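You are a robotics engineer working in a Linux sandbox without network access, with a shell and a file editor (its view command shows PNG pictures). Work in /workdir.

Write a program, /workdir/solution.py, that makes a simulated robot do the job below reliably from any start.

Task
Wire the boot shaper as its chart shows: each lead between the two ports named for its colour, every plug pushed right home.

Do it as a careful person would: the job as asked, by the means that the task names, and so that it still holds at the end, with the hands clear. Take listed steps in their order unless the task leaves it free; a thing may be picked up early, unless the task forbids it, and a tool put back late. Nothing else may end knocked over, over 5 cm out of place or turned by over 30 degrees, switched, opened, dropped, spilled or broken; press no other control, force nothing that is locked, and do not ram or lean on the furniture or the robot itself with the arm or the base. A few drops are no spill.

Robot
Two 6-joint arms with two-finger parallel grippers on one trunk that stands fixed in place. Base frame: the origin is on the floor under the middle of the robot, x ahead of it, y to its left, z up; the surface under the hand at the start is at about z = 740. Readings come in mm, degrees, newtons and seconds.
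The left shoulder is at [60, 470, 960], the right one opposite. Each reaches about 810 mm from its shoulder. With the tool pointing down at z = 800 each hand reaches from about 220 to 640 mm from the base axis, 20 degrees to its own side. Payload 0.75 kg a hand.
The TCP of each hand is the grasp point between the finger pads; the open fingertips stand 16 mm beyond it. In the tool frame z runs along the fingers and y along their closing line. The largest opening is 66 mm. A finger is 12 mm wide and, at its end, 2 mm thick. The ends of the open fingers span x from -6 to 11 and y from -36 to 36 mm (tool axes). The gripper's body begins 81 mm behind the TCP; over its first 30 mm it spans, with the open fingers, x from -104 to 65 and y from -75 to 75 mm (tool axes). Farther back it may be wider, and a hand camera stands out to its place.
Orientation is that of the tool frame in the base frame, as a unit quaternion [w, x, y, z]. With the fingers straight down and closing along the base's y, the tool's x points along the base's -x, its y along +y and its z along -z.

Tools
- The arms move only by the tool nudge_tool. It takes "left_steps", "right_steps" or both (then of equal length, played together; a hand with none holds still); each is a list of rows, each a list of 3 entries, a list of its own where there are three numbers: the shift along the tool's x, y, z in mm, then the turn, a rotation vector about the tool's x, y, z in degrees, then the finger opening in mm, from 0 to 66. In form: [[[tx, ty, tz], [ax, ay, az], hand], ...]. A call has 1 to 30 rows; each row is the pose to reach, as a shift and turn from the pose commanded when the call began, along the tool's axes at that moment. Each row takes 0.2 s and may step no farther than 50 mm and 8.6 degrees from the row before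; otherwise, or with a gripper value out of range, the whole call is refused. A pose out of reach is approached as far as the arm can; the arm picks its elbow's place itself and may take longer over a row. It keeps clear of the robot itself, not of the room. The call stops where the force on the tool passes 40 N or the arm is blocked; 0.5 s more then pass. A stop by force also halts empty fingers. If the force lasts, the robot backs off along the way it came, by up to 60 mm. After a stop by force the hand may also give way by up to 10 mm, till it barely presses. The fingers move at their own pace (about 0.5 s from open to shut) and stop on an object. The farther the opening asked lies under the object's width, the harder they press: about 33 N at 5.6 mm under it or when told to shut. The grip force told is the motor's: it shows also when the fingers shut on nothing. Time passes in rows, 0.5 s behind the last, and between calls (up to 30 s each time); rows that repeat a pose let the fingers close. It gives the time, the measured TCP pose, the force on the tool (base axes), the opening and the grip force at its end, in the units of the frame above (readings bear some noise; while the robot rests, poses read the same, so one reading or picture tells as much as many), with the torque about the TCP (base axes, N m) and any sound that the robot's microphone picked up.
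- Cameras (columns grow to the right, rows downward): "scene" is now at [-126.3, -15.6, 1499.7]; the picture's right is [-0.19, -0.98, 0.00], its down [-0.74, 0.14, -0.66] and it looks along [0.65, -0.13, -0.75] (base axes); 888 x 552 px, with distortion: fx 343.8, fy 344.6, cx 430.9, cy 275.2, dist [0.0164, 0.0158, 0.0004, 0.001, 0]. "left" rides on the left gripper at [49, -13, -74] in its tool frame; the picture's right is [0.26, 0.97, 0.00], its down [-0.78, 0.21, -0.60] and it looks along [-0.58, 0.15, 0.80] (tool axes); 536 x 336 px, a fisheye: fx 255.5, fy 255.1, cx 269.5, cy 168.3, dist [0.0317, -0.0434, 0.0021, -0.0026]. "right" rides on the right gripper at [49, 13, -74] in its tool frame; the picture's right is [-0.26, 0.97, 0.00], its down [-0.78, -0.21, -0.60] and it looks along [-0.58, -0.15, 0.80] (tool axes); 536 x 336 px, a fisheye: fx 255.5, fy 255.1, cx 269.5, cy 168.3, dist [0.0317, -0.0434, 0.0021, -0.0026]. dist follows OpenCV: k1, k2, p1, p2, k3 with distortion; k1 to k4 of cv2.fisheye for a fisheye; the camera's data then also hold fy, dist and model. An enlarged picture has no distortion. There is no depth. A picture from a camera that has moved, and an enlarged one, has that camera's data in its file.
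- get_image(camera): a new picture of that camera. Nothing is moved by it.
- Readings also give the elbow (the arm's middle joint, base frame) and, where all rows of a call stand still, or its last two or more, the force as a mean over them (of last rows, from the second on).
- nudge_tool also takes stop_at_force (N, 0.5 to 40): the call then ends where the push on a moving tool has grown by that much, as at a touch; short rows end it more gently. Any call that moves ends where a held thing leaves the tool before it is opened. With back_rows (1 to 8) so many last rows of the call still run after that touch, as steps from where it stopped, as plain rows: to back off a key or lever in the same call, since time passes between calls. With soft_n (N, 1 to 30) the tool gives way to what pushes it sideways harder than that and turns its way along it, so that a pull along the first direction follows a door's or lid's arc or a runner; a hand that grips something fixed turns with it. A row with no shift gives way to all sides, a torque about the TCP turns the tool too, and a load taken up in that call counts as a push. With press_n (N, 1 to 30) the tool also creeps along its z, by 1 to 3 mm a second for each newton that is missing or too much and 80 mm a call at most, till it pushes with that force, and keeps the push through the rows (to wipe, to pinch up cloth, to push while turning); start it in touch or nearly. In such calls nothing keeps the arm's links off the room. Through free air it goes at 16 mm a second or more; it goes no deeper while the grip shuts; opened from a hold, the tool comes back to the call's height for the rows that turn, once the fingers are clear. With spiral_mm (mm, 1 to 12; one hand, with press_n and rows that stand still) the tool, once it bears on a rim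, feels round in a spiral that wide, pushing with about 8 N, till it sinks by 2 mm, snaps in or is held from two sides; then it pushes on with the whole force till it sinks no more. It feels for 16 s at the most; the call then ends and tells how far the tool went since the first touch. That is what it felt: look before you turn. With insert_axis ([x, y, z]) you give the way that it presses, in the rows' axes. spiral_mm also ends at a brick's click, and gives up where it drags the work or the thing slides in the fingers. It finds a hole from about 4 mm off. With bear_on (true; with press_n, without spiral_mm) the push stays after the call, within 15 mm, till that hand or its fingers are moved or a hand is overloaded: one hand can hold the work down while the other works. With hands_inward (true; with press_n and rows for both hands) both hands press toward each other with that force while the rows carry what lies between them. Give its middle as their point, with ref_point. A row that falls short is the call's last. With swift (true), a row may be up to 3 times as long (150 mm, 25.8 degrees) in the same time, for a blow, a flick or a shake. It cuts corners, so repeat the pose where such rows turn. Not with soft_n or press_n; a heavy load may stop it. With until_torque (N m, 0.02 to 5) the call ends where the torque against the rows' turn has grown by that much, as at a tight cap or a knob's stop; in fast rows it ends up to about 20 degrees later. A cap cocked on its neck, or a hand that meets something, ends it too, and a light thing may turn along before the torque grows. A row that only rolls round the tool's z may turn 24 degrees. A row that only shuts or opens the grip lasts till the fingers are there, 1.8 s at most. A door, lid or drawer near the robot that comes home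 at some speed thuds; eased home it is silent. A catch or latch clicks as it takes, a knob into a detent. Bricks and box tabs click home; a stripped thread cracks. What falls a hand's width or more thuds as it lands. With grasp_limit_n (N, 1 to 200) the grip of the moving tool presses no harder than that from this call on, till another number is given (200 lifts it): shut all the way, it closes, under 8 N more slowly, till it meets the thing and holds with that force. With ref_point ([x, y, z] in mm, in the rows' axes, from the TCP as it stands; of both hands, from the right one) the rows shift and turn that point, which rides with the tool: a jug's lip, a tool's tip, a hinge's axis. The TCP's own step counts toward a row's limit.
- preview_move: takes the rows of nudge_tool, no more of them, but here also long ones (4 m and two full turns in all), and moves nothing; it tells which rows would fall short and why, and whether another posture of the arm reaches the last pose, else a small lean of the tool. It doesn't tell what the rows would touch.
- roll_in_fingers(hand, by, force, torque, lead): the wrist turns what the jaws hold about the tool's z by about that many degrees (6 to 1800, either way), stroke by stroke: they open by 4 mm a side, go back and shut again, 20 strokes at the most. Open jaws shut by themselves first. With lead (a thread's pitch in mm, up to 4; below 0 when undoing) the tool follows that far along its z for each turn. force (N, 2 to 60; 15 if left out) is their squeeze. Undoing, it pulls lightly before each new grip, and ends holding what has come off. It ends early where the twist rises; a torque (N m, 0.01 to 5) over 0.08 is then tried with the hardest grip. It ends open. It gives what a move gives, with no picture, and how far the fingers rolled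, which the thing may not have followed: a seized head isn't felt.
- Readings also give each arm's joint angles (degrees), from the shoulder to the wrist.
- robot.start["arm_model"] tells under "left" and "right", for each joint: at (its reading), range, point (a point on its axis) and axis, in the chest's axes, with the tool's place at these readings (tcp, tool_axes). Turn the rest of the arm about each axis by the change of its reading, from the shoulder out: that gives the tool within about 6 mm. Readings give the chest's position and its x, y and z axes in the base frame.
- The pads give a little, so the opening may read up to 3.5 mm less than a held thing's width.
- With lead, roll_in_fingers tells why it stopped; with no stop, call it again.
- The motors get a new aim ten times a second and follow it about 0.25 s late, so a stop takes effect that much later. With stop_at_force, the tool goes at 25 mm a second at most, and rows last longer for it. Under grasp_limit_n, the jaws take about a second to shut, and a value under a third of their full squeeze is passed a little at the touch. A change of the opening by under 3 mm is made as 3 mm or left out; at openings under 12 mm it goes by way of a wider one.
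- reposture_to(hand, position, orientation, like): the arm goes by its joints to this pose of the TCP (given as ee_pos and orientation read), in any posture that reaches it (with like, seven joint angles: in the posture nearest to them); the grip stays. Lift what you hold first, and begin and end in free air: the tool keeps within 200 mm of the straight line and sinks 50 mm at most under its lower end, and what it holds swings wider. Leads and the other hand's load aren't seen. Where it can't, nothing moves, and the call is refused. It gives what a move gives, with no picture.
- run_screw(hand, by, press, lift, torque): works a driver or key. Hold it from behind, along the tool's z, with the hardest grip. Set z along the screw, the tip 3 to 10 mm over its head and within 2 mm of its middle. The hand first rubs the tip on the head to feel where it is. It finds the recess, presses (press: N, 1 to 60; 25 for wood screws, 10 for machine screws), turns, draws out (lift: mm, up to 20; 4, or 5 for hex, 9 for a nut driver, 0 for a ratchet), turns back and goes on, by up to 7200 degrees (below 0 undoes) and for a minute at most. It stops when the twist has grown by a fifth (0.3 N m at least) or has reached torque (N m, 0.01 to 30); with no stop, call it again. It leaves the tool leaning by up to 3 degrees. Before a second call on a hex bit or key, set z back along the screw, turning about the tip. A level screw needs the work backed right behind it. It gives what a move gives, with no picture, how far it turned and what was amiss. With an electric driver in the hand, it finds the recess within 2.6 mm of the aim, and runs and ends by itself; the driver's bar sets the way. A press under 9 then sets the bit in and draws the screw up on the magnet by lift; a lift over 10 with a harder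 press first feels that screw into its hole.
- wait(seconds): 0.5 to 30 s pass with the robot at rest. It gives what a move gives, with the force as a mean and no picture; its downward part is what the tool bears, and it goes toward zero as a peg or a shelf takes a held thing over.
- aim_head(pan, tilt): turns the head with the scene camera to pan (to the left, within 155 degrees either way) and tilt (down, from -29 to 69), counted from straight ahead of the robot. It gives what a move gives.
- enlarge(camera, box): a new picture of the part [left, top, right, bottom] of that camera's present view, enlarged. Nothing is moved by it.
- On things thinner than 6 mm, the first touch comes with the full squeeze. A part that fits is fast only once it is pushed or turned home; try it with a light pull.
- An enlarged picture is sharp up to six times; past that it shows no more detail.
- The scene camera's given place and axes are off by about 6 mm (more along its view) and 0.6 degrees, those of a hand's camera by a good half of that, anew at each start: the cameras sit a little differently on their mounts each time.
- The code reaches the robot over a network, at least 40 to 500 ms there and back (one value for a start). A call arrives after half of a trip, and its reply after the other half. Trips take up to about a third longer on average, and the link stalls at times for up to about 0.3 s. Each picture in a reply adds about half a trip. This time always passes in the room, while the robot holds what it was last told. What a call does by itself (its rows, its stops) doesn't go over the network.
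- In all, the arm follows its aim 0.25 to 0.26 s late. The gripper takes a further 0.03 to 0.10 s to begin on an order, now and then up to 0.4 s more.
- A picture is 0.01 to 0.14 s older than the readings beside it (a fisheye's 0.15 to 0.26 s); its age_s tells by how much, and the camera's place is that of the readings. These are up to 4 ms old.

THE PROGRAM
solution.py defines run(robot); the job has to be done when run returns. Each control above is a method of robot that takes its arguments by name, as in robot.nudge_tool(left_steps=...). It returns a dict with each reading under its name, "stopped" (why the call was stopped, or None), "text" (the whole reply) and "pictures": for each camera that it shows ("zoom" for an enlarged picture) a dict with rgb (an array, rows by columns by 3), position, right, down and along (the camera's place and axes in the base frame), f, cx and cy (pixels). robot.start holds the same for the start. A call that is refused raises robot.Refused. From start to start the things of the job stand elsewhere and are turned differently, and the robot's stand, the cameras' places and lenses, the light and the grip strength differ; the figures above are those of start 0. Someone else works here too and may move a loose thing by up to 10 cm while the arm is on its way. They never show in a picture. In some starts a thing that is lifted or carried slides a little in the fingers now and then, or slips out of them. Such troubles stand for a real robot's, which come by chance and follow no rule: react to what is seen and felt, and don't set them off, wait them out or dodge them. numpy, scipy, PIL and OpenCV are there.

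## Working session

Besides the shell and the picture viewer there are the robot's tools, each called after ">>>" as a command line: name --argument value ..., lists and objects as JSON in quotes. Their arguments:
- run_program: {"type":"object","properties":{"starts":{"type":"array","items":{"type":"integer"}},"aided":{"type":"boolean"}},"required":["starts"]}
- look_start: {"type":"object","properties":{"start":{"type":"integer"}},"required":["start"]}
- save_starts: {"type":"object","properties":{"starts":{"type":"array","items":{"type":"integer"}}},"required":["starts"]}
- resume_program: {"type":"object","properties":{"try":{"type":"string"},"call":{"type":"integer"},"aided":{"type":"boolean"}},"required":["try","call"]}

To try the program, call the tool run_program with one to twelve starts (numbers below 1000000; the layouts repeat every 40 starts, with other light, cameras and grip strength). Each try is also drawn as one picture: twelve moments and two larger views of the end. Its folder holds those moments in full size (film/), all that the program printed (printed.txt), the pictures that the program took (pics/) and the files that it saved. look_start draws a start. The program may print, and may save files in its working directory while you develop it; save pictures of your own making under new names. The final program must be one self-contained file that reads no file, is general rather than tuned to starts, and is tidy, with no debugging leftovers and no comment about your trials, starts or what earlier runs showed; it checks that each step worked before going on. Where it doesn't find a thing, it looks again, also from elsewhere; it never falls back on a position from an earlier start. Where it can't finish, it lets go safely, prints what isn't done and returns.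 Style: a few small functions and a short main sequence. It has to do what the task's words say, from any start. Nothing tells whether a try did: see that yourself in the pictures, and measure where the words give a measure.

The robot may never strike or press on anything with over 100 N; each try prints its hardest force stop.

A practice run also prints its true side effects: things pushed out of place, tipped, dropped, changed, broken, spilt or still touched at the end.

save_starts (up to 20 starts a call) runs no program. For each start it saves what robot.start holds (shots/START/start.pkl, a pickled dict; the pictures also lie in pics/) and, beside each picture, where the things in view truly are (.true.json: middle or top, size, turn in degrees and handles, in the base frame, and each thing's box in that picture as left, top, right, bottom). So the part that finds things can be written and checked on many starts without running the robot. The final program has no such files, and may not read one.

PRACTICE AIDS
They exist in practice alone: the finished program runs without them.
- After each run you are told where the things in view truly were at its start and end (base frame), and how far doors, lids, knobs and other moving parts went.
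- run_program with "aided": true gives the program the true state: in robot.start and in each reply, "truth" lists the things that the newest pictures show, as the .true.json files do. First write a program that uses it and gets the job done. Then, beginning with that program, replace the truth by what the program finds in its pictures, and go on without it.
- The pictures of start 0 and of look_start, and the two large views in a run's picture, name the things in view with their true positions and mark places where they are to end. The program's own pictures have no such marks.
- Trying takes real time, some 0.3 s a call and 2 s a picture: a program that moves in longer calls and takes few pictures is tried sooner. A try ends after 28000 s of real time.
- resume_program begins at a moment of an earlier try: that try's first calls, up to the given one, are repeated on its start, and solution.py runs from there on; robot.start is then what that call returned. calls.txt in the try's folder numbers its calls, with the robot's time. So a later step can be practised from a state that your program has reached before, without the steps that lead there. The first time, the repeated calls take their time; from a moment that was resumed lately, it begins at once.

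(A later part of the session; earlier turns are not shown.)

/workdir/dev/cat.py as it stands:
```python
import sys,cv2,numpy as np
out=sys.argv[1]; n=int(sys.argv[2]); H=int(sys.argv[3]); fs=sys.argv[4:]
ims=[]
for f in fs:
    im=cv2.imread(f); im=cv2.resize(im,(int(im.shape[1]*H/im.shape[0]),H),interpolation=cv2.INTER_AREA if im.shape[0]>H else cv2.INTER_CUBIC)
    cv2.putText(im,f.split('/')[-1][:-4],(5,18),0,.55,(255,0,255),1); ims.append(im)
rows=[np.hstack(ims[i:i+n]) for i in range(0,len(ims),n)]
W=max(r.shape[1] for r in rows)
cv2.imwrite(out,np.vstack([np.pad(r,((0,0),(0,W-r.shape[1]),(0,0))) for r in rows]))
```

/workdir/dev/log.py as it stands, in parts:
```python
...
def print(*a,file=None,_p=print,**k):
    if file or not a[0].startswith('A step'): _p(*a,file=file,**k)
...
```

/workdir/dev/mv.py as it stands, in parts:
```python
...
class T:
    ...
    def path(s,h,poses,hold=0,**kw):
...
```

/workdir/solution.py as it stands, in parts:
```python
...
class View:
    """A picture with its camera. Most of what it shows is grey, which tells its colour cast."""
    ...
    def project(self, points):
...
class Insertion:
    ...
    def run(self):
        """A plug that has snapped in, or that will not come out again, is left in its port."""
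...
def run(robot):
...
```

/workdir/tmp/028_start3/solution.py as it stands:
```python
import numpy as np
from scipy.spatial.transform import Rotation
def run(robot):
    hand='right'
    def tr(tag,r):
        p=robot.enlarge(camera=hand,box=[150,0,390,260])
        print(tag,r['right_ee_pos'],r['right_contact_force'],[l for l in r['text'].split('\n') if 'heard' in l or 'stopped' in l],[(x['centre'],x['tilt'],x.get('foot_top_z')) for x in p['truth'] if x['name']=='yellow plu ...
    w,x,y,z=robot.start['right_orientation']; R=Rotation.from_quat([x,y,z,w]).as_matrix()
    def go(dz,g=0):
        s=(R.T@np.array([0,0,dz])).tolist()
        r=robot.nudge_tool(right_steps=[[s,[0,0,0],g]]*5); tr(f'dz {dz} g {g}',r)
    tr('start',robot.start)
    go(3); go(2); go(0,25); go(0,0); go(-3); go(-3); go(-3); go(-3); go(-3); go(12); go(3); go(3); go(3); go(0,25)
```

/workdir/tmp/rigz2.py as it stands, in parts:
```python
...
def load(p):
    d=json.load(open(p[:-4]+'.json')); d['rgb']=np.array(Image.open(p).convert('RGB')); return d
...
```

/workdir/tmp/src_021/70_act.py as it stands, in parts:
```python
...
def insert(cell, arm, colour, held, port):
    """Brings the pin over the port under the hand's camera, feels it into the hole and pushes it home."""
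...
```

>>> run_program --starts '[218,229,301,306,310,315,319,321,325,329,333,337]'

```text
start 218: the program ran to its end; ended at 2614 s after 1112 calls; force stops 0; side effects: none; picture: runs/048_start218/film.png
truly, at the start (base frame, mm): red lead middle [476.0, 376.0, 756.0]; red plug middle [472.0, 542.0, 747.0], turned 147.0 degrees; red plug middle [468.0, 246.0, 747.0], turned 158.0 degrees; green lead middle [340.0, -225.0, 743.0]; green plug middle [304.0, -81.0, 746.0], turned 57.0 degrees; green plug middle [283.0, -360.0, 746.0], turned -178.0 degrees; black lead middle [413.0, 392.0, 743.0]; black plug middle [402.0, 540.0, 746.0], turned -31.0 degrees; black plug middle [327.0, 270.0, 746.0], turned 180.0 degrees; yellow lead middle [297.0, -153.0, 746.0]; yellow plug middle [258.0, -9.0, 746.0], turned 91.0 degrees; yellow plug middle [247.0, -289.0, 746.0], turned -103.0 degrees; blue lead middle [460.0, -244.0, 749.0]; blue plug middle [400.0, -117.0, 747.0], turned 40.0 degrees; blue plug middle [478.0, -402.0, 747.0], turned 132.0 degrees
truly, at the end (base frame, mm): red lead middle [518.0, 243.0, 815.0]; red plug middle [532.0, 162.0, 789.0], turned -1.0 degrees; red plug middle [529.0, 340.0, 789.0], turned -162.0 degrees; green lead middle [531.0, 245.0, 804.0]; green plug middle [537.0, 281.0, 803.0], turned -25.0 degrees; green plug middle [480.0, 323.0, 782.0], turned -180.0 degrees; black lead middle [433.0, 38.0, 817.0]; black plug middle [532.0, 50.0, 797.0], turned -4.0 degrees; black plug middle [344.0, 50.0, 797.0], turned 93.0 degrees; yellow lead middle [521.0, -128.0, 835.0]; yellow plug middle [529.0, -184.0, 797.0], turned -5.0 degrees; yellow plug middle [532.0, -6.0, 797.0], turned -160.0 degrees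; blue lead middle [511.0, -138.0, 821.0]; blue plug middle [529.0, -240.0, 789.0], turned -9.0 degrees; blue plug middle [532.0, -62.0, 789.0], turned -178.0 degrees; spares box lid flap middle [422.0, -627.0, 741.0], turned to 0.0 degrees (shut 90.0, open 0.0)
truly, parts that move: spares box lid flap turns from 90 (shut) to 0 (open) degrees: 0 at the start, 0 to 0 on the way, 0 at the end
A step failed: no way to take the green lead
A step failed: no way to take the green lead
A step failed: no way to take the green lead
A step failed: the plug or the port is not to be seen
A step failed: no way to take the green lead
A step failed: no way to take the green lead
A step failed: no way to take the green lead
A step failed: the plug or the port is not to be seen
A step failed: no way to take the green lead
A step failed: no way to take the green lead
A step failed: no way to take the green lead
A step failed: the plug or the port is not to be seen
A step failed: no way to take the green lead
A step failed: no way to take the green lead
A step failed: no way to take the green lead
A step failed: the plug or the port is not to be seen
A step failed: no way to take the green lead
A step failed: no way to take the green lead
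A step failed: no way to take the green lead
A step failed: the plug or the port is not to be seen
A step failed: no way to take the green lead
A step failed: no way to take the green lead
A step failed: no way to take the green lead
A step failed: the plug slipped out of the fingers
A step failed: no way to take the green lead
A step failed: no way to take the green lead
A step failed: no way to take the green lead
A step failed: the plug slipped out of the fingers
A step failed: no way to take the green lead
A step failed: no way to take the green lead
A step failed: no way to take the green lead
A step failed: the plug slipped out of the fingers
A step failed: no way to take the green lead
A step failed: no way to take the green lead
A step failed: no way to take the green lead
A step failed: the plug slipped out of the fingers
A step failed: no way to take the green lead
A step failed: no way to take the green lead
A step failed: no way to take the green lead
A step failed: the plug slipped out of the fingers
A step failed: no way to take the green lead
A step failed: no way to take the green lead
A step failed: no way to take the green lead
A step failed: the plug slipped out of the fingers
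A step failed: no way to take the green lead
A step failed: no way to take the green lead
A step failed: no way to take the green lead
A step failed: the plug slipped out of the fingers
A step failed: no way to take the green lead
A step failed: no way to take the green lead
Not done: the green lead is not home in LEFT FORM PROBE.
Not done: the green lead is not home in PROBE L.

start 229: the program ran to its end; ended at 1418 s after 680 calls; force stops 2, the hardest at 47 N; side effects: none; picture: runs/048_start229/film.png
truly, at the start (base frame, mm): red lead middle [392.0, 309.0, 743.0]; red plug middle [369.0, 466.0, 747.0], turned -71.0 degrees; red plug middle [317.0, 174.0, 747.0], turned -136.0 degrees; green lead middle [402.0, -183.0, 757.0]; green plug middle [351.0, -46.0, 746.0], turned -61.0 degrees; green plug middle [380.0, -324.0, 746.0], turned -59.0 degrees; black lead middle [337.0, 399.0, 743.0]; black plug middle [297.0, 555.0, 746.0], turned 73.0 degrees; black plug middle [289.0, 275.0, 746.0], turned -170.0 degrees; yellow lead middle [242.0, -160.0, 743.0]; yellow plug middle [204.0, -17.0, 746.0], turned -18.0 degrees; yellow plug middle [187.0, -297.0, 746.0], turned -174.0 degrees; blue lead middle [407.0, -216.0, 744.0]; blue plug middle [393.0, -51.0, 747.0], turned 177.0 degrees; blue plug middle [482.0, -333.0, 747.0], turned -173.0 degrees
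truly, at the end (base frame, mm): red lead middle [454.0, 249.0, 818.0]; red plug middle [482.0, 162.0, 789.0], turned 1.0 degrees; red plug middle [479.0, 340.0, 789.0], turned -68.0 degrees; green lead middle [466.0, 174.0, 823.0]; green plug middle [479.0, 284.0, 797.0], turned 94.0 degrees; green plug middle [482.0, 106.0, 797.0], turned -141.0 degrees; black lead middle [379.0, 26.0, 835.0]; black plug middle [482.0, 50.0, 797.0], turned -62.0 degrees; black plug middle [294.0, 50.0, 797.0], turned -174.0 degrees; yellow lead middle [487.0, -108.0, 824.0]; yellow plug middle [479.0, -184.0, 797.0], turned 0.0 degrees; yellow plug middle [482.0, -6.0, 797.0], turned 13.0 degrees; blue lead middle [498.0, -141.0, 822.0]; blue plug middle [479.0, -240.0, 789.0], turned 2.0 degrees; blue plug middle [482.0, -62.0, 789.0], turned -179.0 degrees; spares box lid flap middle [372.0, -627.0, 741.0], turned to 0.0 degrees (shut 90.0, open 0.0)
truly, parts that move: spares box lid flap turns from 90 (shut) to 0 (open) degrees: 0 at the start, 0 to 0 on the way, 0 at the end; spares box left lid wing turns from 90 (shut) to 0 (open) degrees: 0 at the start, 0 to 0 on the way, 0 at the end; spares box lid turns from 90 (shut) to 0 (open) degrees: 0 at the start, 0 to 0 on the way, 0 at the end
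A step failed: the plug would pinch its own cable
A step failed: the plug would pinch its own cable
A step failed: the plug would pinch its own cable
A step failed: the plug would pinch its own cable

start 301: the program ran to its end; ended at 918 s after 507 calls; force stops 0; side effects: none; picture: runs/048_start301/film.png
truly, at the start (base frame, mm): red lead middle [410.0, 291.0, 743.0]; red plug middle [431.0, 450.0, 747.0], turned -157.0 degrees; red plug middle [330.0, 172.0, 747.0], turned -155.0 degrees; green lead middle [316.0, -206.0, 743.0]; green plug middle [281.0, -63.0, 746.0], turned -19.0 degrees; green plug middle [258.0, -342.0, 746.0], turned -177.0 degrees; black lead middle [284.0, 434.0, 743.0]; black plug middle [216.0, 567.0, 746.0], turned -8.0 degrees; black plug middle [252.0, 289.0, 746.0], turned -157.0 degrees; yellow lead middle [239.0, -167.0, 743.0]; yellow plug middle [190.0, -28.0, 746.0], turned -14.0 degrees; yellow plug middle [196.0, -308.0, 746.0], turned -170.0 degrees; blue lead middle [410.0, -77.0, 743.0]; blue plug middle [362.0, 64.0, 747.0], turned -51.0 degrees; blue plug middle [384.0, -231.0, 747.0], turned -115.0 degrees
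truly, at the end (base frame, mm): red lead middle [488.0, 302.0, 871.0]; red plug middle [482.0, 212.0, 790.0], turned -3.0 degrees; red plug middle [479.0, 390.0, 789.0], turned 42.0 degrees; green lead middle [515.0, 246.0, 869.0]; green plug middle [479.0, 334.0, 797.0], turned 28.0 degrees; green plug middle [482.0, 156.0, 797.0], turned 176.0 degrees; black lead middle [413.0, 128.0, 831.0]; black plug middle [294.0, 100.0, 797.0], turned -86.0 degrees; black plug middle [482.0, 100.0, 797.0], turned 177.0 degrees; yellow lead middle [521.0, -46.0, 861.0]; yellow plug middle [482.0, 44.0, 797.0], turned 21.0 degrees; yellow plug middle [479.0, -134.0, 797.0], turned 177.0 degrees; blue lead middle [459.0, -100.0, 855.0]; blue plug middle [479.0, -190.0, 789.0], turned -179.0 degrees; blue plug middle [482.0, -12.0, 789.0], turned -174.0 degrees; spares box lid flap middle [372.0, -577.0, 741.0], turned to 0.0 degrees (shut 90.0, open 0.0)
truly, parts that move: spares box lid flap turns from 90 (shut) to 0 (open) degrees: 0 at the start, 0 to 0 on the way, 0 at the end; spares box left lid wing turns from 90 (shut) to 0 (open) degrees: 0 at the start, 0 to 0 on the way, 0 at the end
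A step failed: the plug or the port is not to be seen

start 306: the program ran to its end; ended at 1097 s after 595 calls; force stops 0; side effects: none; picture: runs/048_start306/film.png
truly, at the start (base frame, mm): red lead middle [468.0, 316.0, 743.0]; red plug middle [376.0, 441.0, 747.0], turned -53.0 degrees; red plug middle [469.0, 159.0, 747.0], turned -116.0 degrees; green lead middle [378.0, -275.0, 744.0]; green plug middle [328.0, -137.0, 746.0], turned 4.0 degrees; green plug middle [335.0, -416.0, 746.0], turned 155.0 degrees; black lead middle [498.0, 352.0, 744.0]; black plug middle [480.0, 499.0, 746.0], turned -74.0 degrees; black plug middle [416.0, 228.0, 746.0], turned 171.0 degrees; yellow lead middle [450.0, -182.0, 743.0]; yellow plug middle [472.0, -34.0, 746.0], turned -27.0 degrees; yellow plug middle [344.0, -288.0, 746.0], turned -3.0 degrees; blue lead middle [498.0, -272.0, 744.0]; blue plug middle [421.0, -138.0, 747.0], turned -26.0 degrees; blue plug middle [485.0, -427.0, 747.0], turned -113.0 degrees
truly, at the end (base frame, mm): red lead middle [617.0, 194.0, 844.0]; red plug middle [579.0, 290.0, 789.0], turned -78.0 degrees; red plug middle [582.0, 112.0, 789.0], turned 177.0 degrees; green lead middle [602.0, 160.0, 876.0]; green plug middle [582.0, 56.0, 797.0], turned -14.0 degrees; green plug middle [579.0, 234.0, 797.0], turned 3.0 degrees; black lead middle [466.0, -33.0, 824.0]; black plug middle [394.0, 0.0, 797.0], turned 98.0 degrees; black plug middle [582.0, 0.0, 797.0], turned 109.0 degrees; yellow lead middle [591.0, -145.0, 817.0]; yellow plug middle [582.0, -56.0, 797.0], turned 13.0 degrees; yellow plug middle [579.0, -234.0, 797.0], turned 173.0 degrees; blue lead middle [584.0, -214.0, 880.0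]; blue plug middle [579.0, -290.0, 789.0], turned 170.0 degrees; blue plug middle [582.0, -112.0, 789.0], turned 179.0 degrees; pressure stud middle [317.0, 681.0, 758.0], turned -90.0 degrees
truly, parts that move: spares box lid flap turns from 90 (shut) to 0 (open) degrees: 0 at the start, 0 to 0 on the way, 0 at the end
A step failed: the fingers closed to 16.7 mm
A step failed: the plug lies askew in the fingers
A step failed: the plug lies askew in the fingers

start 310: the program ran to its end; ended at 1056 s after 504 calls; force stops 0; side effects: none; picture: runs/048_start310/film.png
truly, at the start (base frame, mm): red lead middle [433.0, 318.0, 743.0]; red plug middle [394.0, 469.0, 747.0], turned -65.0 degrees; red plug middle [372.0, 174.0, 747.0], turned -71.0 degrees; green lead middle [371.0, -223.0, 743.0]; green plug middle [320.0, -84.0, 746.0], turned -10.0 degrees; green plug middle [328.0, -364.0, 746.0], turned -174.0 degrees; black lead middle [319.0, 203.0, 743.0]; black plug middle [311.0, 350.0, 746.0], turned -30.0 degrees; black plug middle [231.0, 81.0, 746.0], turned 173.0 degrees; yellow lead middle [293.0, -226.0, 743.0]; yellow plug middle [266.0, -81.0, 746.0], turned -22.0 degrees; yellow plug middle [228.0, -359.0, 746.0], turned -179.0 degrees; blue lead middle [450.0, -155.0, 743.0]; blue plug middle [396.0, -12.0, 747.0], turned -44.0 degrees; blue plug middle [442.0, -305.0, 747.0], turned -76.0 degrees
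truly, at the end (base frame, mm): red lead middle [537.0, 269.0, 822.0]; red plug middle [532.0, 162.0, 789.0], turned -3.0 degrees; red plug middle [529.0, 340.0, 789.0], turned -73.0 degrees; green lead middle [539.0, 176.0, 841.0]; green plug middle [529.0, 284.0, 797.0], turned 7.0 degrees; green plug middle [532.0, 106.0, 797.0], turned -177.0 degrees; black lead middle [452.0, 18.0, 836.0]; black plug middle [532.0, 50.0, 797.0], turned 0.0 degrees; black plug middle [344.0, 50.0, 797.0], turned 94.0 degrees; yellow lead middle [519.0, -124.0, 835.0]; yellow plug middle [529.0, -184.0, 797.0], turned -3.0 degrees; yellow plug middle [532.0, -6.0, 797.0], turned -168.0 degrees; blue lead middle [511.0, -145.0, 837.0]; blue plug middle [529.0, -240.0, 789.0], turned -178.0 degrees; blue plug middle [532.0, -62.0, 789.0], turned -174.0 degrees; spares box lid flap middle [422.0, -627.0, 741.0], turned to 0.0 degrees (shut 90.0, open 0.0)
truly, parts that move: spares box lid flap turns from 90 (shut) to 0 (open) degrees: 0 at the start, 0 to 0 on the way, 0 at the end
A step failed: there is no room for the hand

start 315: the program ran to its end; ended at 856 s after 445 calls; force stops 0; side effects: none; picture: runs/048_start315/film.png
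truly, at the start (base frame, mm): red lead middle [330.0, 408.0, 743.0]; red plug middle [269.0, 551.0, 747.0], turned -59.0 degrees; red plug middle [291.0, 256.0, 747.0], turned -117.0 degrees; green lead middle [308.0, -144.0, 743.0]; green plug middle [265.0, -2.0, 746.0], turned -15.0 degrees; green plug middle [258.0, -282.0, 746.0], turned -174.0 degrees; black lead middle [289.0, 392.0, 743.0]; black plug middle [237.0, 532.0, 746.0], turned -15.0 degrees; black plug middle [240.0, 252.0, 746.0], turned -164.0 degrees; yellow lead middle [244.0, -161.0, 743.0]; yellow plug middle [204.0, -19.0, 746.0], turned -17.0 degrees; yellow plug middle [192.0, -299.0, 746.0], turned -173.0 degrees; blue lead middle [407.0, -134.0, 745.0]; blue plug middle [431.0, 8.0, 747.0], turned -122.0 degrees; blue plug middle [371.0, -282.0, 747.0], turned -108.0 degrees
truly, at the end (base frame, mm): red lead middle [452.0, 325.0, 842.0]; red plug middle [482.0, 262.0, 789.0], turned 0.0 degrees; red plug middle [479.0, 440.0, 790.0], turned 125.0 degrees; green lead middle [462.0, 277.0, 829.0]; green plug middle [482.0, 206.0, 797.0], turned -3.0 degrees; green plug middle [479.0, 384.0, 797.0], turned -152.0 degrees; black lead middle [410.0, 183.0, 846.0]; black plug middle [294.0, 150.0, 797.0], turned -85.0 degrees; black plug middle [482.0, 150.0, 797.0], turned -174.0 degrees; yellow lead middle [477.0, -26.0, 830.0]; yellow plug middle [482.0, 94.0, 797.0], turned -177.0 degrees; yellow plug middle [479.0, -84.0, 797.0], turned 178.0 degrees; blue lead middle [469.0, -38.0, 825.0]; blue plug middle [479.0, -140.0, 790.0], turned -91.0 degrees; blue plug middle [482.0, 38.0, 789.0], turned -155.0 degrees; spares box lid flap middle [372.0, -527.0, 741.0], turned to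 0.0 degrees (shut 90.0, open 0.0)
truly, parts that move: spares box lid flap turns from 90 (shut) to 0 (open) degrees: 0 at the start, 0 to 0 on the way, 0 at the end; spares box left lid wing turns from 90 (shut) to 0 (open) degrees: 0 at the start, 0 to 0 on the way, 0 at the end; spares box lid turns from 90 (shut) to 0 (open) degrees: 0 at the start, 0 to 0 on the way, 0 at the end

start 319: the program ran to its end; ended at 1039 s after 503 calls; force stops 0; side effects: none; picture: runs/048_start319/film.png
truly, at the start (base frame, mm): red lead middle [482.0, 378.0, 756.0]; red plug middle [506.0, 545.0, 747.0], turned 160.0 degrees; red plug middle [452.0, 253.0, 747.0], turned 86.0 degrees; green lead middle [357.0, -252.0, 743.0]; green plug middle [319.0, -109.0, 746.0], turned -17.0 degrees; green plug middle [301.0, -389.0, 746.0], turned -176.0 degrees; black lead middle [319.0, 331.0, 743.0]; black plug middle [272.0, 473.0, 746.0], turned -17.0 degrees; black plug middle [264.0, 193.0, 746.0], turned -166.0 degrees; yellow lead middle [311.0, -157.0, 748.0]; yellow plug middle [243.0, -25.0, 746.0], turned 37.0 degrees; yellow plug middle [287.0, -302.0, 746.0], turned 2.0 degrees; blue lead middle [415.0, -221.0, 743.0]; blue plug middle [367.0, -73.0, 747.0], turned -61.0 degrees; blue plug middle [370.0, -368.0, 747.0], turned -120.0 degrees
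truly, at the end (base frame, mm): red lead middle [530.0, 278.0, 824.0]; red plug middle [532.0, 162.0, 789.0], turned 3.0 degrees; red plug middle [529.0, 340.0, 789.0], turned -84.0 degrees; green lead middle [572.0, 192.0, 860.0]; green plug middle [529.0, 284.0, 797.0], turned 4.0 degrees; green plug middle [532.0, 106.0, 797.0], turned -176.0 degrees; black lead middle [461.0, 83.0, 834.0]; black plug middle [344.0, 50.0, 797.0], turned -75.0 degrees; black plug middle [532.0, 50.0, 797.0], turned 178.0 degrees; yellow lead middle [562.0, -88.0, 867.0]; yellow plug middle [532.0, -6.0, 797.0], turned 11.0 degrees; yellow plug middle [529.0, -184.0, 797.0], turned 176.0 degrees; blue lead middle [561.0, -165.0, 867.0]; blue plug middle [529.0, -240.0, 789.0], turned 179.0 degrees; blue plug middle [532.0, -62.0, 789.0], turned 179.0 degrees; spares box lid flap middle [422.0, -627.0, 741.0], turned to 0.0 degrees (shut 90.0, open 0.0)
truly, parts that move: spares box lid flap turns from 90 (shut) to 0 (open) degrees: 0 at the start, 0 to 0 on the way, 0 at the end
A step failed: no way to take the red lead
A step failed: no way to take the red lead

start 321: the program ran to its end; ended at 1265 s after 692 calls; force stops 0; side effects: none; picture: runs/048_start321/film.png
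truly, at the start (base frame, mm): red lead middle [518.0, 400.0, 743.0]; red plug middle [427.0, 519.0, 747.0], turned -59.0 degrees; red plug middle [523.0, 239.0, 747.0], turned -79.0 degrees; green lead middle [410.0, -222.0, 744.0]; green plug middle [355.0, -84.0, 746.0], turned -4.0 degrees; green plug middle [374.0, -366.0, 746.0], turned -87.0 degrees; black lead middle [453.0, 285.0, 743.0]; black plug middle [362.0, 404.0, 746.0], turned 2.0 degrees; black plug middle [447.0, 137.0, 746.0], turned -147.0 degrees; yellow lead middle [361.0, -267.0, 743.0]; yellow plug middle [303.0, -131.0, 746.0], turned 41.0 degrees; yellow plug middle [331.0, -411.0, 746.0], turned 132.0 degrees; blue lead middle [509.0, -202.0, 751.0]; blue plug middle [510.0, -48.0, 747.0], turned -71.0 degrees; blue plug middle [507.0, -344.0, 747.0], turned -77.0 degrees
truly, at the end (base frame, mm): red lead middle [603.0, 245.0, 842.0]; red plug middle [582.0, 162.0, 789.0], turned -88.0 degrees; red plug middle [579.0, 340.0, 789.0], turned -74.0 degrees; green lead middle [551.0, 201.0, 820.0]; green plug middle [581.0, 284.0, 804.0], turned 174.0 degrees; green plug middle [582.0, 106.0, 797.0], turned -180.0 degrees; black lead middle [482.0, 57.0, 866.0]; black plug middle [582.0, 50.0, 797.0], turned -12.0 degrees; black plug middle [394.0, 50.0, 797.0], turned -85.0 degrees; yellow lead middle [589.0, -82.0, 832.0]; yellow plug middle [582.0, -6.0, 797.0], turned 20.0 degrees; yellow plug middle [579.0, -184.0, 797.0], turned 179.0 degrees; blue lead middle [592.0, -138.0, 846.0]; blue plug middle [579.0, -240.0, 789.0], turned 174.0 degrees; blue plug middle [582.0, -62.0, 789.0], turned -171.0 degrees; spares box lid flap middle [472.0, -627.0, 741.0], turned to 0.0 degrees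 (shut 90.0, open 0.0)
truly, parts that move: spares box lid flap turns from 90 (shut) to 0 (open) degrees: 0 at the start, 0 to 0 on the way, 0 at the end
A step failed: no way to take the red lead
A step failed: no way to take the red lead
A step failed: no way to take the red lead
A step failed: the plug lies askew in the fingers

start 325: the program ran to its end; ended at 1394 s after 642 calls; force stops 2, the hardest at 44 N; side effects: none; picture: runs/048_start325/film.png
truly, at the start (base frame, mm): red lead middle [424.0, 297.0, 744.0]; red plug middle [458.0, 448.0, 747.0], turned -154.0 degrees; red plug middle [481.0, 152.0, 747.0], turned -9.0 degrees; green lead middle [359.0, -86.0, 743.0]; green plug middle [283.0, 40.0, 746.0], turned -1.0 degrees; green plug middle [345.0, -233.0, 746.0], turned -159.0 degrees; black lead middle [351.0, 402.0, 743.0]; black plug middle [298.0, 541.0, 746.0], turned -14.0 degrees; black plug middle [303.0, 261.0, 746.0], turned -164.0 degrees; yellow lead middle [295.0, -87.0, 743.0]; yellow plug middle [228.0, 44.0, 746.0], turned -6.0 degrees; yellow plug middle [270.0, -233.0, 746.0], turned -162.0 degrees; blue lead middle [455.0, -132.0, 745.0]; blue plug middle [431.0, 19.0, 747.0], turned 162.0 degrees; blue plug middle [451.0, -276.0, 747.0], turned -79.0 degrees
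truly, at the end (base frame, mm): red lead middle [540.0, 297.0, 830.0]; red plug middle [532.0, 212.0, 789.0], turned -3.0 degrees; red plug middle [529.0, 390.0, 789.0], turned 141.0 degrees; green lead middle [528.0, 258.0, 810.0]; green plug middle [529.0, 334.0, 797.0], turned 15.0 degrees; green plug middle [532.0, 156.0, 797.0], turned -85.0 degrees; black lead middle [468.0, 111.0, 821.0]; black plug middle [532.0, 100.0, 797.0], turned 0.0 degrees; black plug middle [344.0, 100.0, 797.0], turned -82.0 degrees; yellow lead middle [537.0, -36.0, 823.0]; yellow plug middle [532.0, 44.0, 797.0], turned 30.0 degrees; yellow plug middle [529.0, -134.0, 797.0], turned 177.0 degrees; blue lead middle [526.0, -93.0, 842.0]; blue plug middle [529.0, -190.0, 789.0], turned 92.0 degrees; blue plug middle [532.0, -12.0, 789.0], turned -159.0 degrees; spares box lid flap middle [422.0, -577.0, 741.0], turned to 0.0 degrees (shut 90.0, open 0.0)
truly, parts that move: spares box lid flap turns from 90 (shut) to 0 (open) degrees: 0 at the start, 0 to 0 on the way, 0 at the end
A step failed: no way to take the red lead
A step failed: no way to take the red lead
A step failed: no way to take the red lead
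A step failed: the fingers closed to 0.0 mm
A step failed: the plug lies askew in the fingers

start 329: the program ran to its end; ended at 1062 s after 562 calls; force stops 1, the hardest at 42 N; side effects: none; picture: runs/048_start329/film.png
truly, at the start (base frame, mm): red lead middle [442.0, 223.0, 743.0]; red plug middle [396.0, 365.0, 747.0], turned -60.0 degrees; red plug middle [445.0, 73.0, 747.0], turned -56.0 degrees; green lead middle [445.0, -288.0, 743.0]; green plug middle [399.0, -148.0, 746.0], turned -22.0 degrees; green plug middle [401.0, -429.0, 746.0], turned -164.0 degrees; black lead middle [312.0, 175.0, 743.0]; black plug middle [288.0, 322.0, 746.0], turned -26.0 degrees; black plug middle [237.0, 47.0, 746.0], turned -175.0 degrees; yellow lead middle [281.0, -204.0, 743.0]; yellow plug middle [242.0, -61.0, 746.0], turned -15.0 degrees; yellow plug middle [227.0, -341.0, 746.0], turned -177.0 degrees; blue lead middle [390.0, -312.0, 743.0]; blue plug middle [341.0, -165.0, 747.0], turned -56.0 degrees; blue plug middle [347.0, -460.0, 747.0], turned -123.0 degrees
truly, at the end (base frame, mm): red lead middle [533.0, 145.0, 830.0]; red plug middle [532.0, 62.0, 789.0], turned 1.0 degrees; red plug middle [529.0, 240.0, 789.0], turned 7.0 degrees; green lead middle [513.0, 72.0, 823.0]; green plug middle [529.0, 184.0, 797.0], turned -176.0 degrees; green plug middle [532.0, 6.0, 797.0], turned -161.0 degrees; black lead middle [444.0, -83.0, 858.0]; black plug middle [532.0, -50.0, 797.0], turned -27.0 degrees; black plug middle [344.0, -50.0, 797.0], turned 96.0 degrees; yellow lead middle [524.0, -224.0, 826.0]; yellow plug middle [532.0, -106.0, 797.0], turned 179.0 degrees; yellow plug middle [529.0, -284.0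, 797.0], turned 171.0 degrees; blue lead middle [551.0, -266.0, 869.0]; blue plug middle [529.0, -340.0, 789.0], turned 165.0 degrees; blue plug middle [532.0, -162.0, 789.0], turned -178.0 degrees; pressure stud middle [267.0, 631.0, 758.0], turned -90.0 degrees
truly, parts that move: spares box lid flap turns from 90 (shut) to 0 (open) degrees: 0 at the start, 0 to 0 on the way, 0 at the end
A step failed: the plug lies askew in the fingers
A step failed: the plug lies askew in the fingers

start 333: the program ran to its end; ended at 964 s after 520 calls; force stops 0; side effects: none; picture: runs/048_start333/film.png
truly, at the start (base frame, mm): red lead middle [371.0, 392.0, 745.0]; red plug middle [463.0, 516.0, 747.0], turned -178.0 degrees; red plug middle [364.0, 237.0, 747.0], turned -23.0 degrees; green lead middle [391.0, -97.0, 743.0]; green plug middle [385.0, 50.0, 746.0], turned -28.0 degrees; green plug middle [308.0, -219.0, 746.0], turned 175.0 degrees; black lead middle [301.0, 400.0, 743.0]; black plug middle [253.0, 541.0, 746.0], turned -15.0 degrees; black plug middle [248.0, 261.0, 746.0], turned -167.0 degrees; yellow lead middle [258.0, -198.0, 743.0]; yellow plug middle [193.0, -67.0, 746.0], turned 1.0 degrees; yellow plug middle [231.0, -344.0, 746.0], turned -163.0 degrees; blue lead middle [358.0, -256.0, 744.0]; blue plug middle [397.0, -106.0, 747.0], turned -163.0 degrees; blue plug middle [403.0, -402.0, 747.0], turned -2.0 degrees
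truly, at the end (base frame, mm): red lead middle [474.0, 292.0, 835.0]; red plug middle [482.0, 212.0, 789.0], turned 2.0 degrees; red plug middle [479.0, 390.0, 789.0], turned -163.0 degrees; green lead middle [460.0, 221.0, 820.0]; green plug middle [482.0, 156.0, 797.0], turned 4.0 degrees; green plug middle [479.0, 334.0, 797.0], turned -167.0 degrees; black lead middle [419.0, 104.0, 819.0]; black plug middle [482.0, 100.0, 797.0], turned 2.0 degrees; black plug middle [294.0, 100.0, 797.0], turned -99.0 degrees; yellow lead middle [490.0, -37.0, 817.0]; yellow plug middle [482.0, 44.0, 797.0], turned 24.0 degrees; yellow plug middle [479.0, -134.0, 797.0], turned -177.0 degrees; blue lead middle [495.0, -85.0, 843.0]; blue plug middle [479.0, -190.0, 789.0], turned 3.0 degrees; blue plug middle [482.0, -12.0, 789.0], turned -172.0 degrees; spares box lid flap middle [372.0, -577.0, 741.0], turned to 0.0 degrees (shut 90.0, open 0.0)
truly, parts that move: spares box lid flap turns from 90 (shut) to 0 (open) degrees: 0 at the start, 0 to 0 on the way, 0 at the end
A step failed: there is no room for the hand

start 337: the program ran to its end; ended at 970 s after 500 calls; force stops 0; side effects: none; picture: runs/048_start337/film.png
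truly, at the start (base frame, mm): red lead middle [381.0, 372.0, 745.0]; red plug middle [481.0, 491.0, 747.0], turned 178.0 degrees; red plug middle [366.0, 218.0, 747.0], turned -29.0 degrees; green lead middle [341.0, -212.0, 743.0]; green plug middle [297.0, -71.0, 746.0], turned -15.0 degrees; green plug middle [293.0, -351.0, 746.0], turned -173.0 degrees; black lead middle [367.0, 396.0, 743.0]; black plug middle [343.0, 543.0, 746.0], turned -25.0 degrees; black plug middle [293.0, 267.0, 746.0], turned -174.0 degrees; yellow lead middle [299.0, -202.0, 743.0]; yellow plug middle [258.0, -60.0, 746.0], turned -17.0 degrees; yellow plug middle [247.0, -340.0, 746.0], turned -173.0 degrees; blue lead middle [415.0, -228.0, 743.0]; blue plug middle [370.0, -79.0, 747.0], turned -62.0 degrees; blue plug middle [366.0, -375.0, 747.0], turned -121.0 degrees
truly, at the end (base frame, mm): red lead middle [540.0, 236.0, 832.0]; red plug middle [532.0, 162.0, 789.0], turned 0.0 degrees; red plug middle [529.0, 340.0, 789.0], turned -170.0 degrees; green lead middle [576.0, 198.0, 849.0]; green plug middle [529.0, 284.0, 797.0], turned -1.0 degrees; green plug middle [532.0, 106.0, 797.0], turned -175.0 degrees; black lead middle [466.0, 60.0, 817.0]; black plug middle [532.0, 50.0, 797.0], turned -3.0 degrees; black plug middle [344.0, 50.0, 797.0], turned -88.0 degrees; yellow lead middle [520.0, -127.0, 849.0]; yellow plug middle [529.0, -184.0, 797.0], turned -1.0 degrees; yellow plug middle [532.0, -6.0, 797.0], turned -171.0 degrees; blue lead middle [511.0, -146.0, 858.0]; blue plug middle [529.0, -240.0, 789.0], turned -178.0 degrees; blue plug middle [532.0, -62.0, 789.0], turned -178.0 degrees; spares box lid flap middle [422.0, -627.0, 741.0], turned to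 0.0 degrees (shut 90.0, open 0.0)
truly, parts that move: spares box lid flap turns from 90 (shut) to 0 (open) degrees: 0 at the start, 0 to 0 on the way, 0 at the end
```

```bash
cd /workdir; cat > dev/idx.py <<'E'
import sys,glob,json,numpy as np
d=sys.argv[1]; out=[]
for p in sorted(glob.glob(d+'/pics/*.json'),key=lambda p:int(p.split('/')[-1].split('_')[0])):
    j=json.load(open(p)); pos=np.round(j['position']).astype(int); n=p.split('/')[-1][:-5]
    out.append(n.split('_')[0]+('S' if pos[2]>1300 else ('' if 'zoom' in n else n.split('_')[1][0].upper()+f'({pos[0]},{pos[1]})')))
print(' '.join(out))
E
python dev/idx.py runs/048_start321
```

```text
000L(274,132) 000S 000R(225,-84) 006 007 009S 010S 011S 013S 016 018 040 044L(405,187) 045 048 050 052 056 059 061 065 073S 074S 075S 079 081 104S 105S 106S 110 112 131 133L(380,115) 134 137 139 141 145 148 155S 156S 158 161 181S 182S 184 186 204 206L(378,273) 207 210 212 214 216 219 222 225 227 229 231 234 237 245S 246S 247S 248S 249S 250S 251S 256 259 262 265 269 272 275 278 281 285 287 302S 303S 304S 305S 306S 308 310 318 320L(387,174) 321 323 325 327 331 333 335 337 339 342 344 346 348 351 353 356 358 360 362 364 366 368 371 378S 379S 380S 382 384 401 403R(401,-122) 404 406 408 412 414 416 419 421 424 431S 432S 433S 436 438 445 447R(392,-205) 448 450 452 455 459 466S 467S 469 471 490 492R(422,-100) 493 495 497 499 501 504 507 515S 516S 518 520 539 541R(394,-238) 542 544 546 548 551 553 556 564S 565S 567 569 590 603 616S 617S 619 621 629 631L(386,308) 632 634 636 639 641 643 645 647 649 651 653 656 659 665S 666S 667S 669 671 678 680L(394,113) 681 683 685 687 689 692 695 697 700 707S 708S 710 712 729 732L(399,238) 733 735 737 740 743 750S
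```

View /workdir/runs/048_start321/film.png

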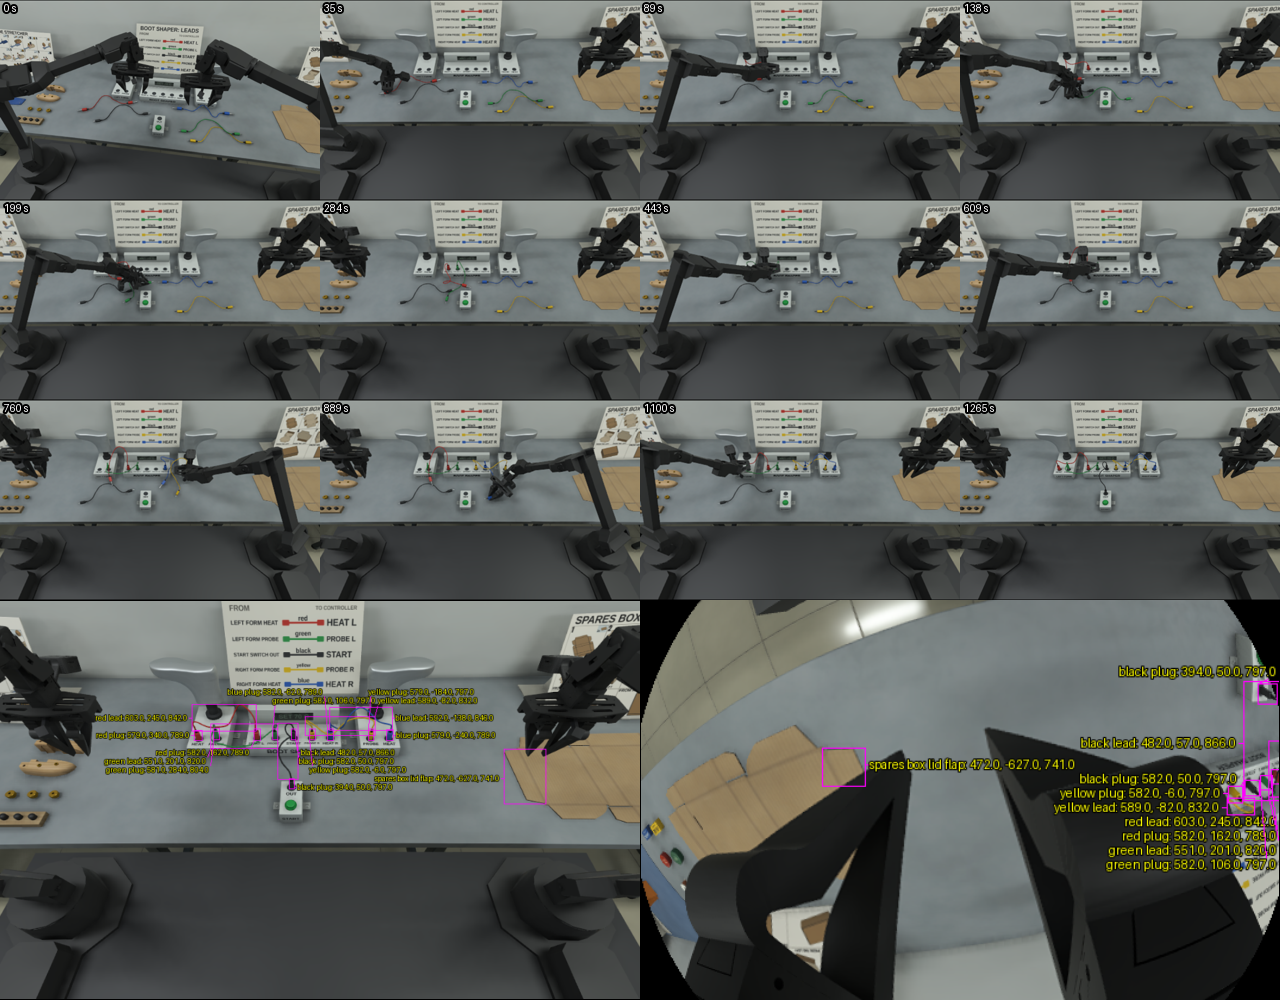

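```bash
cd /workdir && P=runs/048_start321/pics && python dev/cat.py tmp/a.png 6 300 $(for n in 210 212 214 216 219 222 225 227 229 231 234 237 632 634 636 639 641 643 645 647 649 651 653 659; do echo $P/${n}_zoom.png; done)
```

```text
(no output)
```

View /workdir/tmp/a.png

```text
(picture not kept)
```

```bash
cd /workdir && python dev/idx.py runs/048_start218 | cut -c1-1500
```

```text
000L(287,104) 000S 000R(292,-88) 007 008 010S 011S 012S 014S 017 019 040 043R(341,-96) 044 047 049 053 057 066S 067S 069S 072 074 083 086R(345,-192) 087 089 092 095 099 107S 108S 111 113 134 136R(345,-223) 137 140 142 145 148 151 159S 160S 162 165 172 175R(356,-74) 176 178 180 183 187 194S 195S 197S 199 201 221S 222S 223S 227 229 236 240L(347,191) 241 243 245 247 249 251 254 257 260 267S 268S 269S 272 274 290 293L(351,320) 294 297 299 302 305 313S 314S 316 318 334 336L(358,316) 337 339 341 345 347 350 356S 358 361 365 369 372S 375 377 381 385 388S 391 393 397 401 404S 410 413 416 419 422 425 428 432 438S 440 442 446 451 454S 456 458 462 466 470S 472 474 478 482 485S 491 497S 499 501 505 510 513S 515 517 521 525 528S 530 533 537 541 544S 549 556S 558 560 564 568 571S 573 575 580 584 587S 589 591 595 599 602S 608 614S 616 618 622 626 629S 632 634 638 642 645S 647 649 653 657 661S 666 672S 673S 674S 676 678 685 688L(359,107) 689 691 694 696 699 701 704 707 714S 715S 717 719 727 730L(369,244) 731 733 736 738 741 743 745 748 751 758S 760 762 766 770 773S 776 778 782 786 789S 791 793 797 801 804S 815S 817 819 823 827 830S 832 834 838 842 846S 848 850 854 858 861S 871S 873 875 879 884 887S 889 891 895 899 902S 904 906 910 914 917S 928S 930 932 936 940 943S 945 947 951 955 958S 960 962 967 971 974S 984S 986 988 992 996 999S 1001 1003 1008 1012 1015S 1017 1019 1023 1027 1030S 1040S 1041S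 1043 1045 1049 1054 1057S 1058S 1060 1062 1066 1070 1073S 1075 1077 1081 1085 1088S 1098S 1100 110
```

```bash
cd /workdir && P=runs/048_start218/pics && python - <<'E'
import cv2,json,numpy as np,sys
sys.path.insert(0,'.')
import solution as S
from PIL import Image
def crop(run,n,c,r=75):
    p=f'runs/{run}/pics/{n}_zoom.png'; d=json.load(open(p[:-4]+'.json')); d['rgb']=np.array(Image.open(p).convert('RGB')); v=S.View(d)
    u=v.project(np.array(c,float)).astype(int); im=cv2.imread(p)[max(u[1]-r*2//3,0):u[1]+r,max(u[0]-r,0):u[0]+r*3//2]
    im=cv2.resize(im,(540,360),interpolation=cv2.INTER_CUBIC); cv2.putText(im,f'{run[-3:]} {n}',(4,16),0,.6,(255,0,255),1); return im
A=[crop('048_start218',n,(520,260,783)) for n in (267,313,356,372,404,1098)]+[crop('048_start321',n,(570,260,783)) for n in (245,302,378,564,616,665)]
cv2.imwrite('tmp/a.png',np.vstack([np.hstack(A[i:i+3]) for i in range(0,12,3)]))
E
python dev/cat.py tmp/b.png 6 280 $(for n in 294 297 299 302 305 316 337 339 341 345 347 350 358 361 365 369 410 413; do echo $P/${n}_zoom.png; done)
```

```text
(no output)
```

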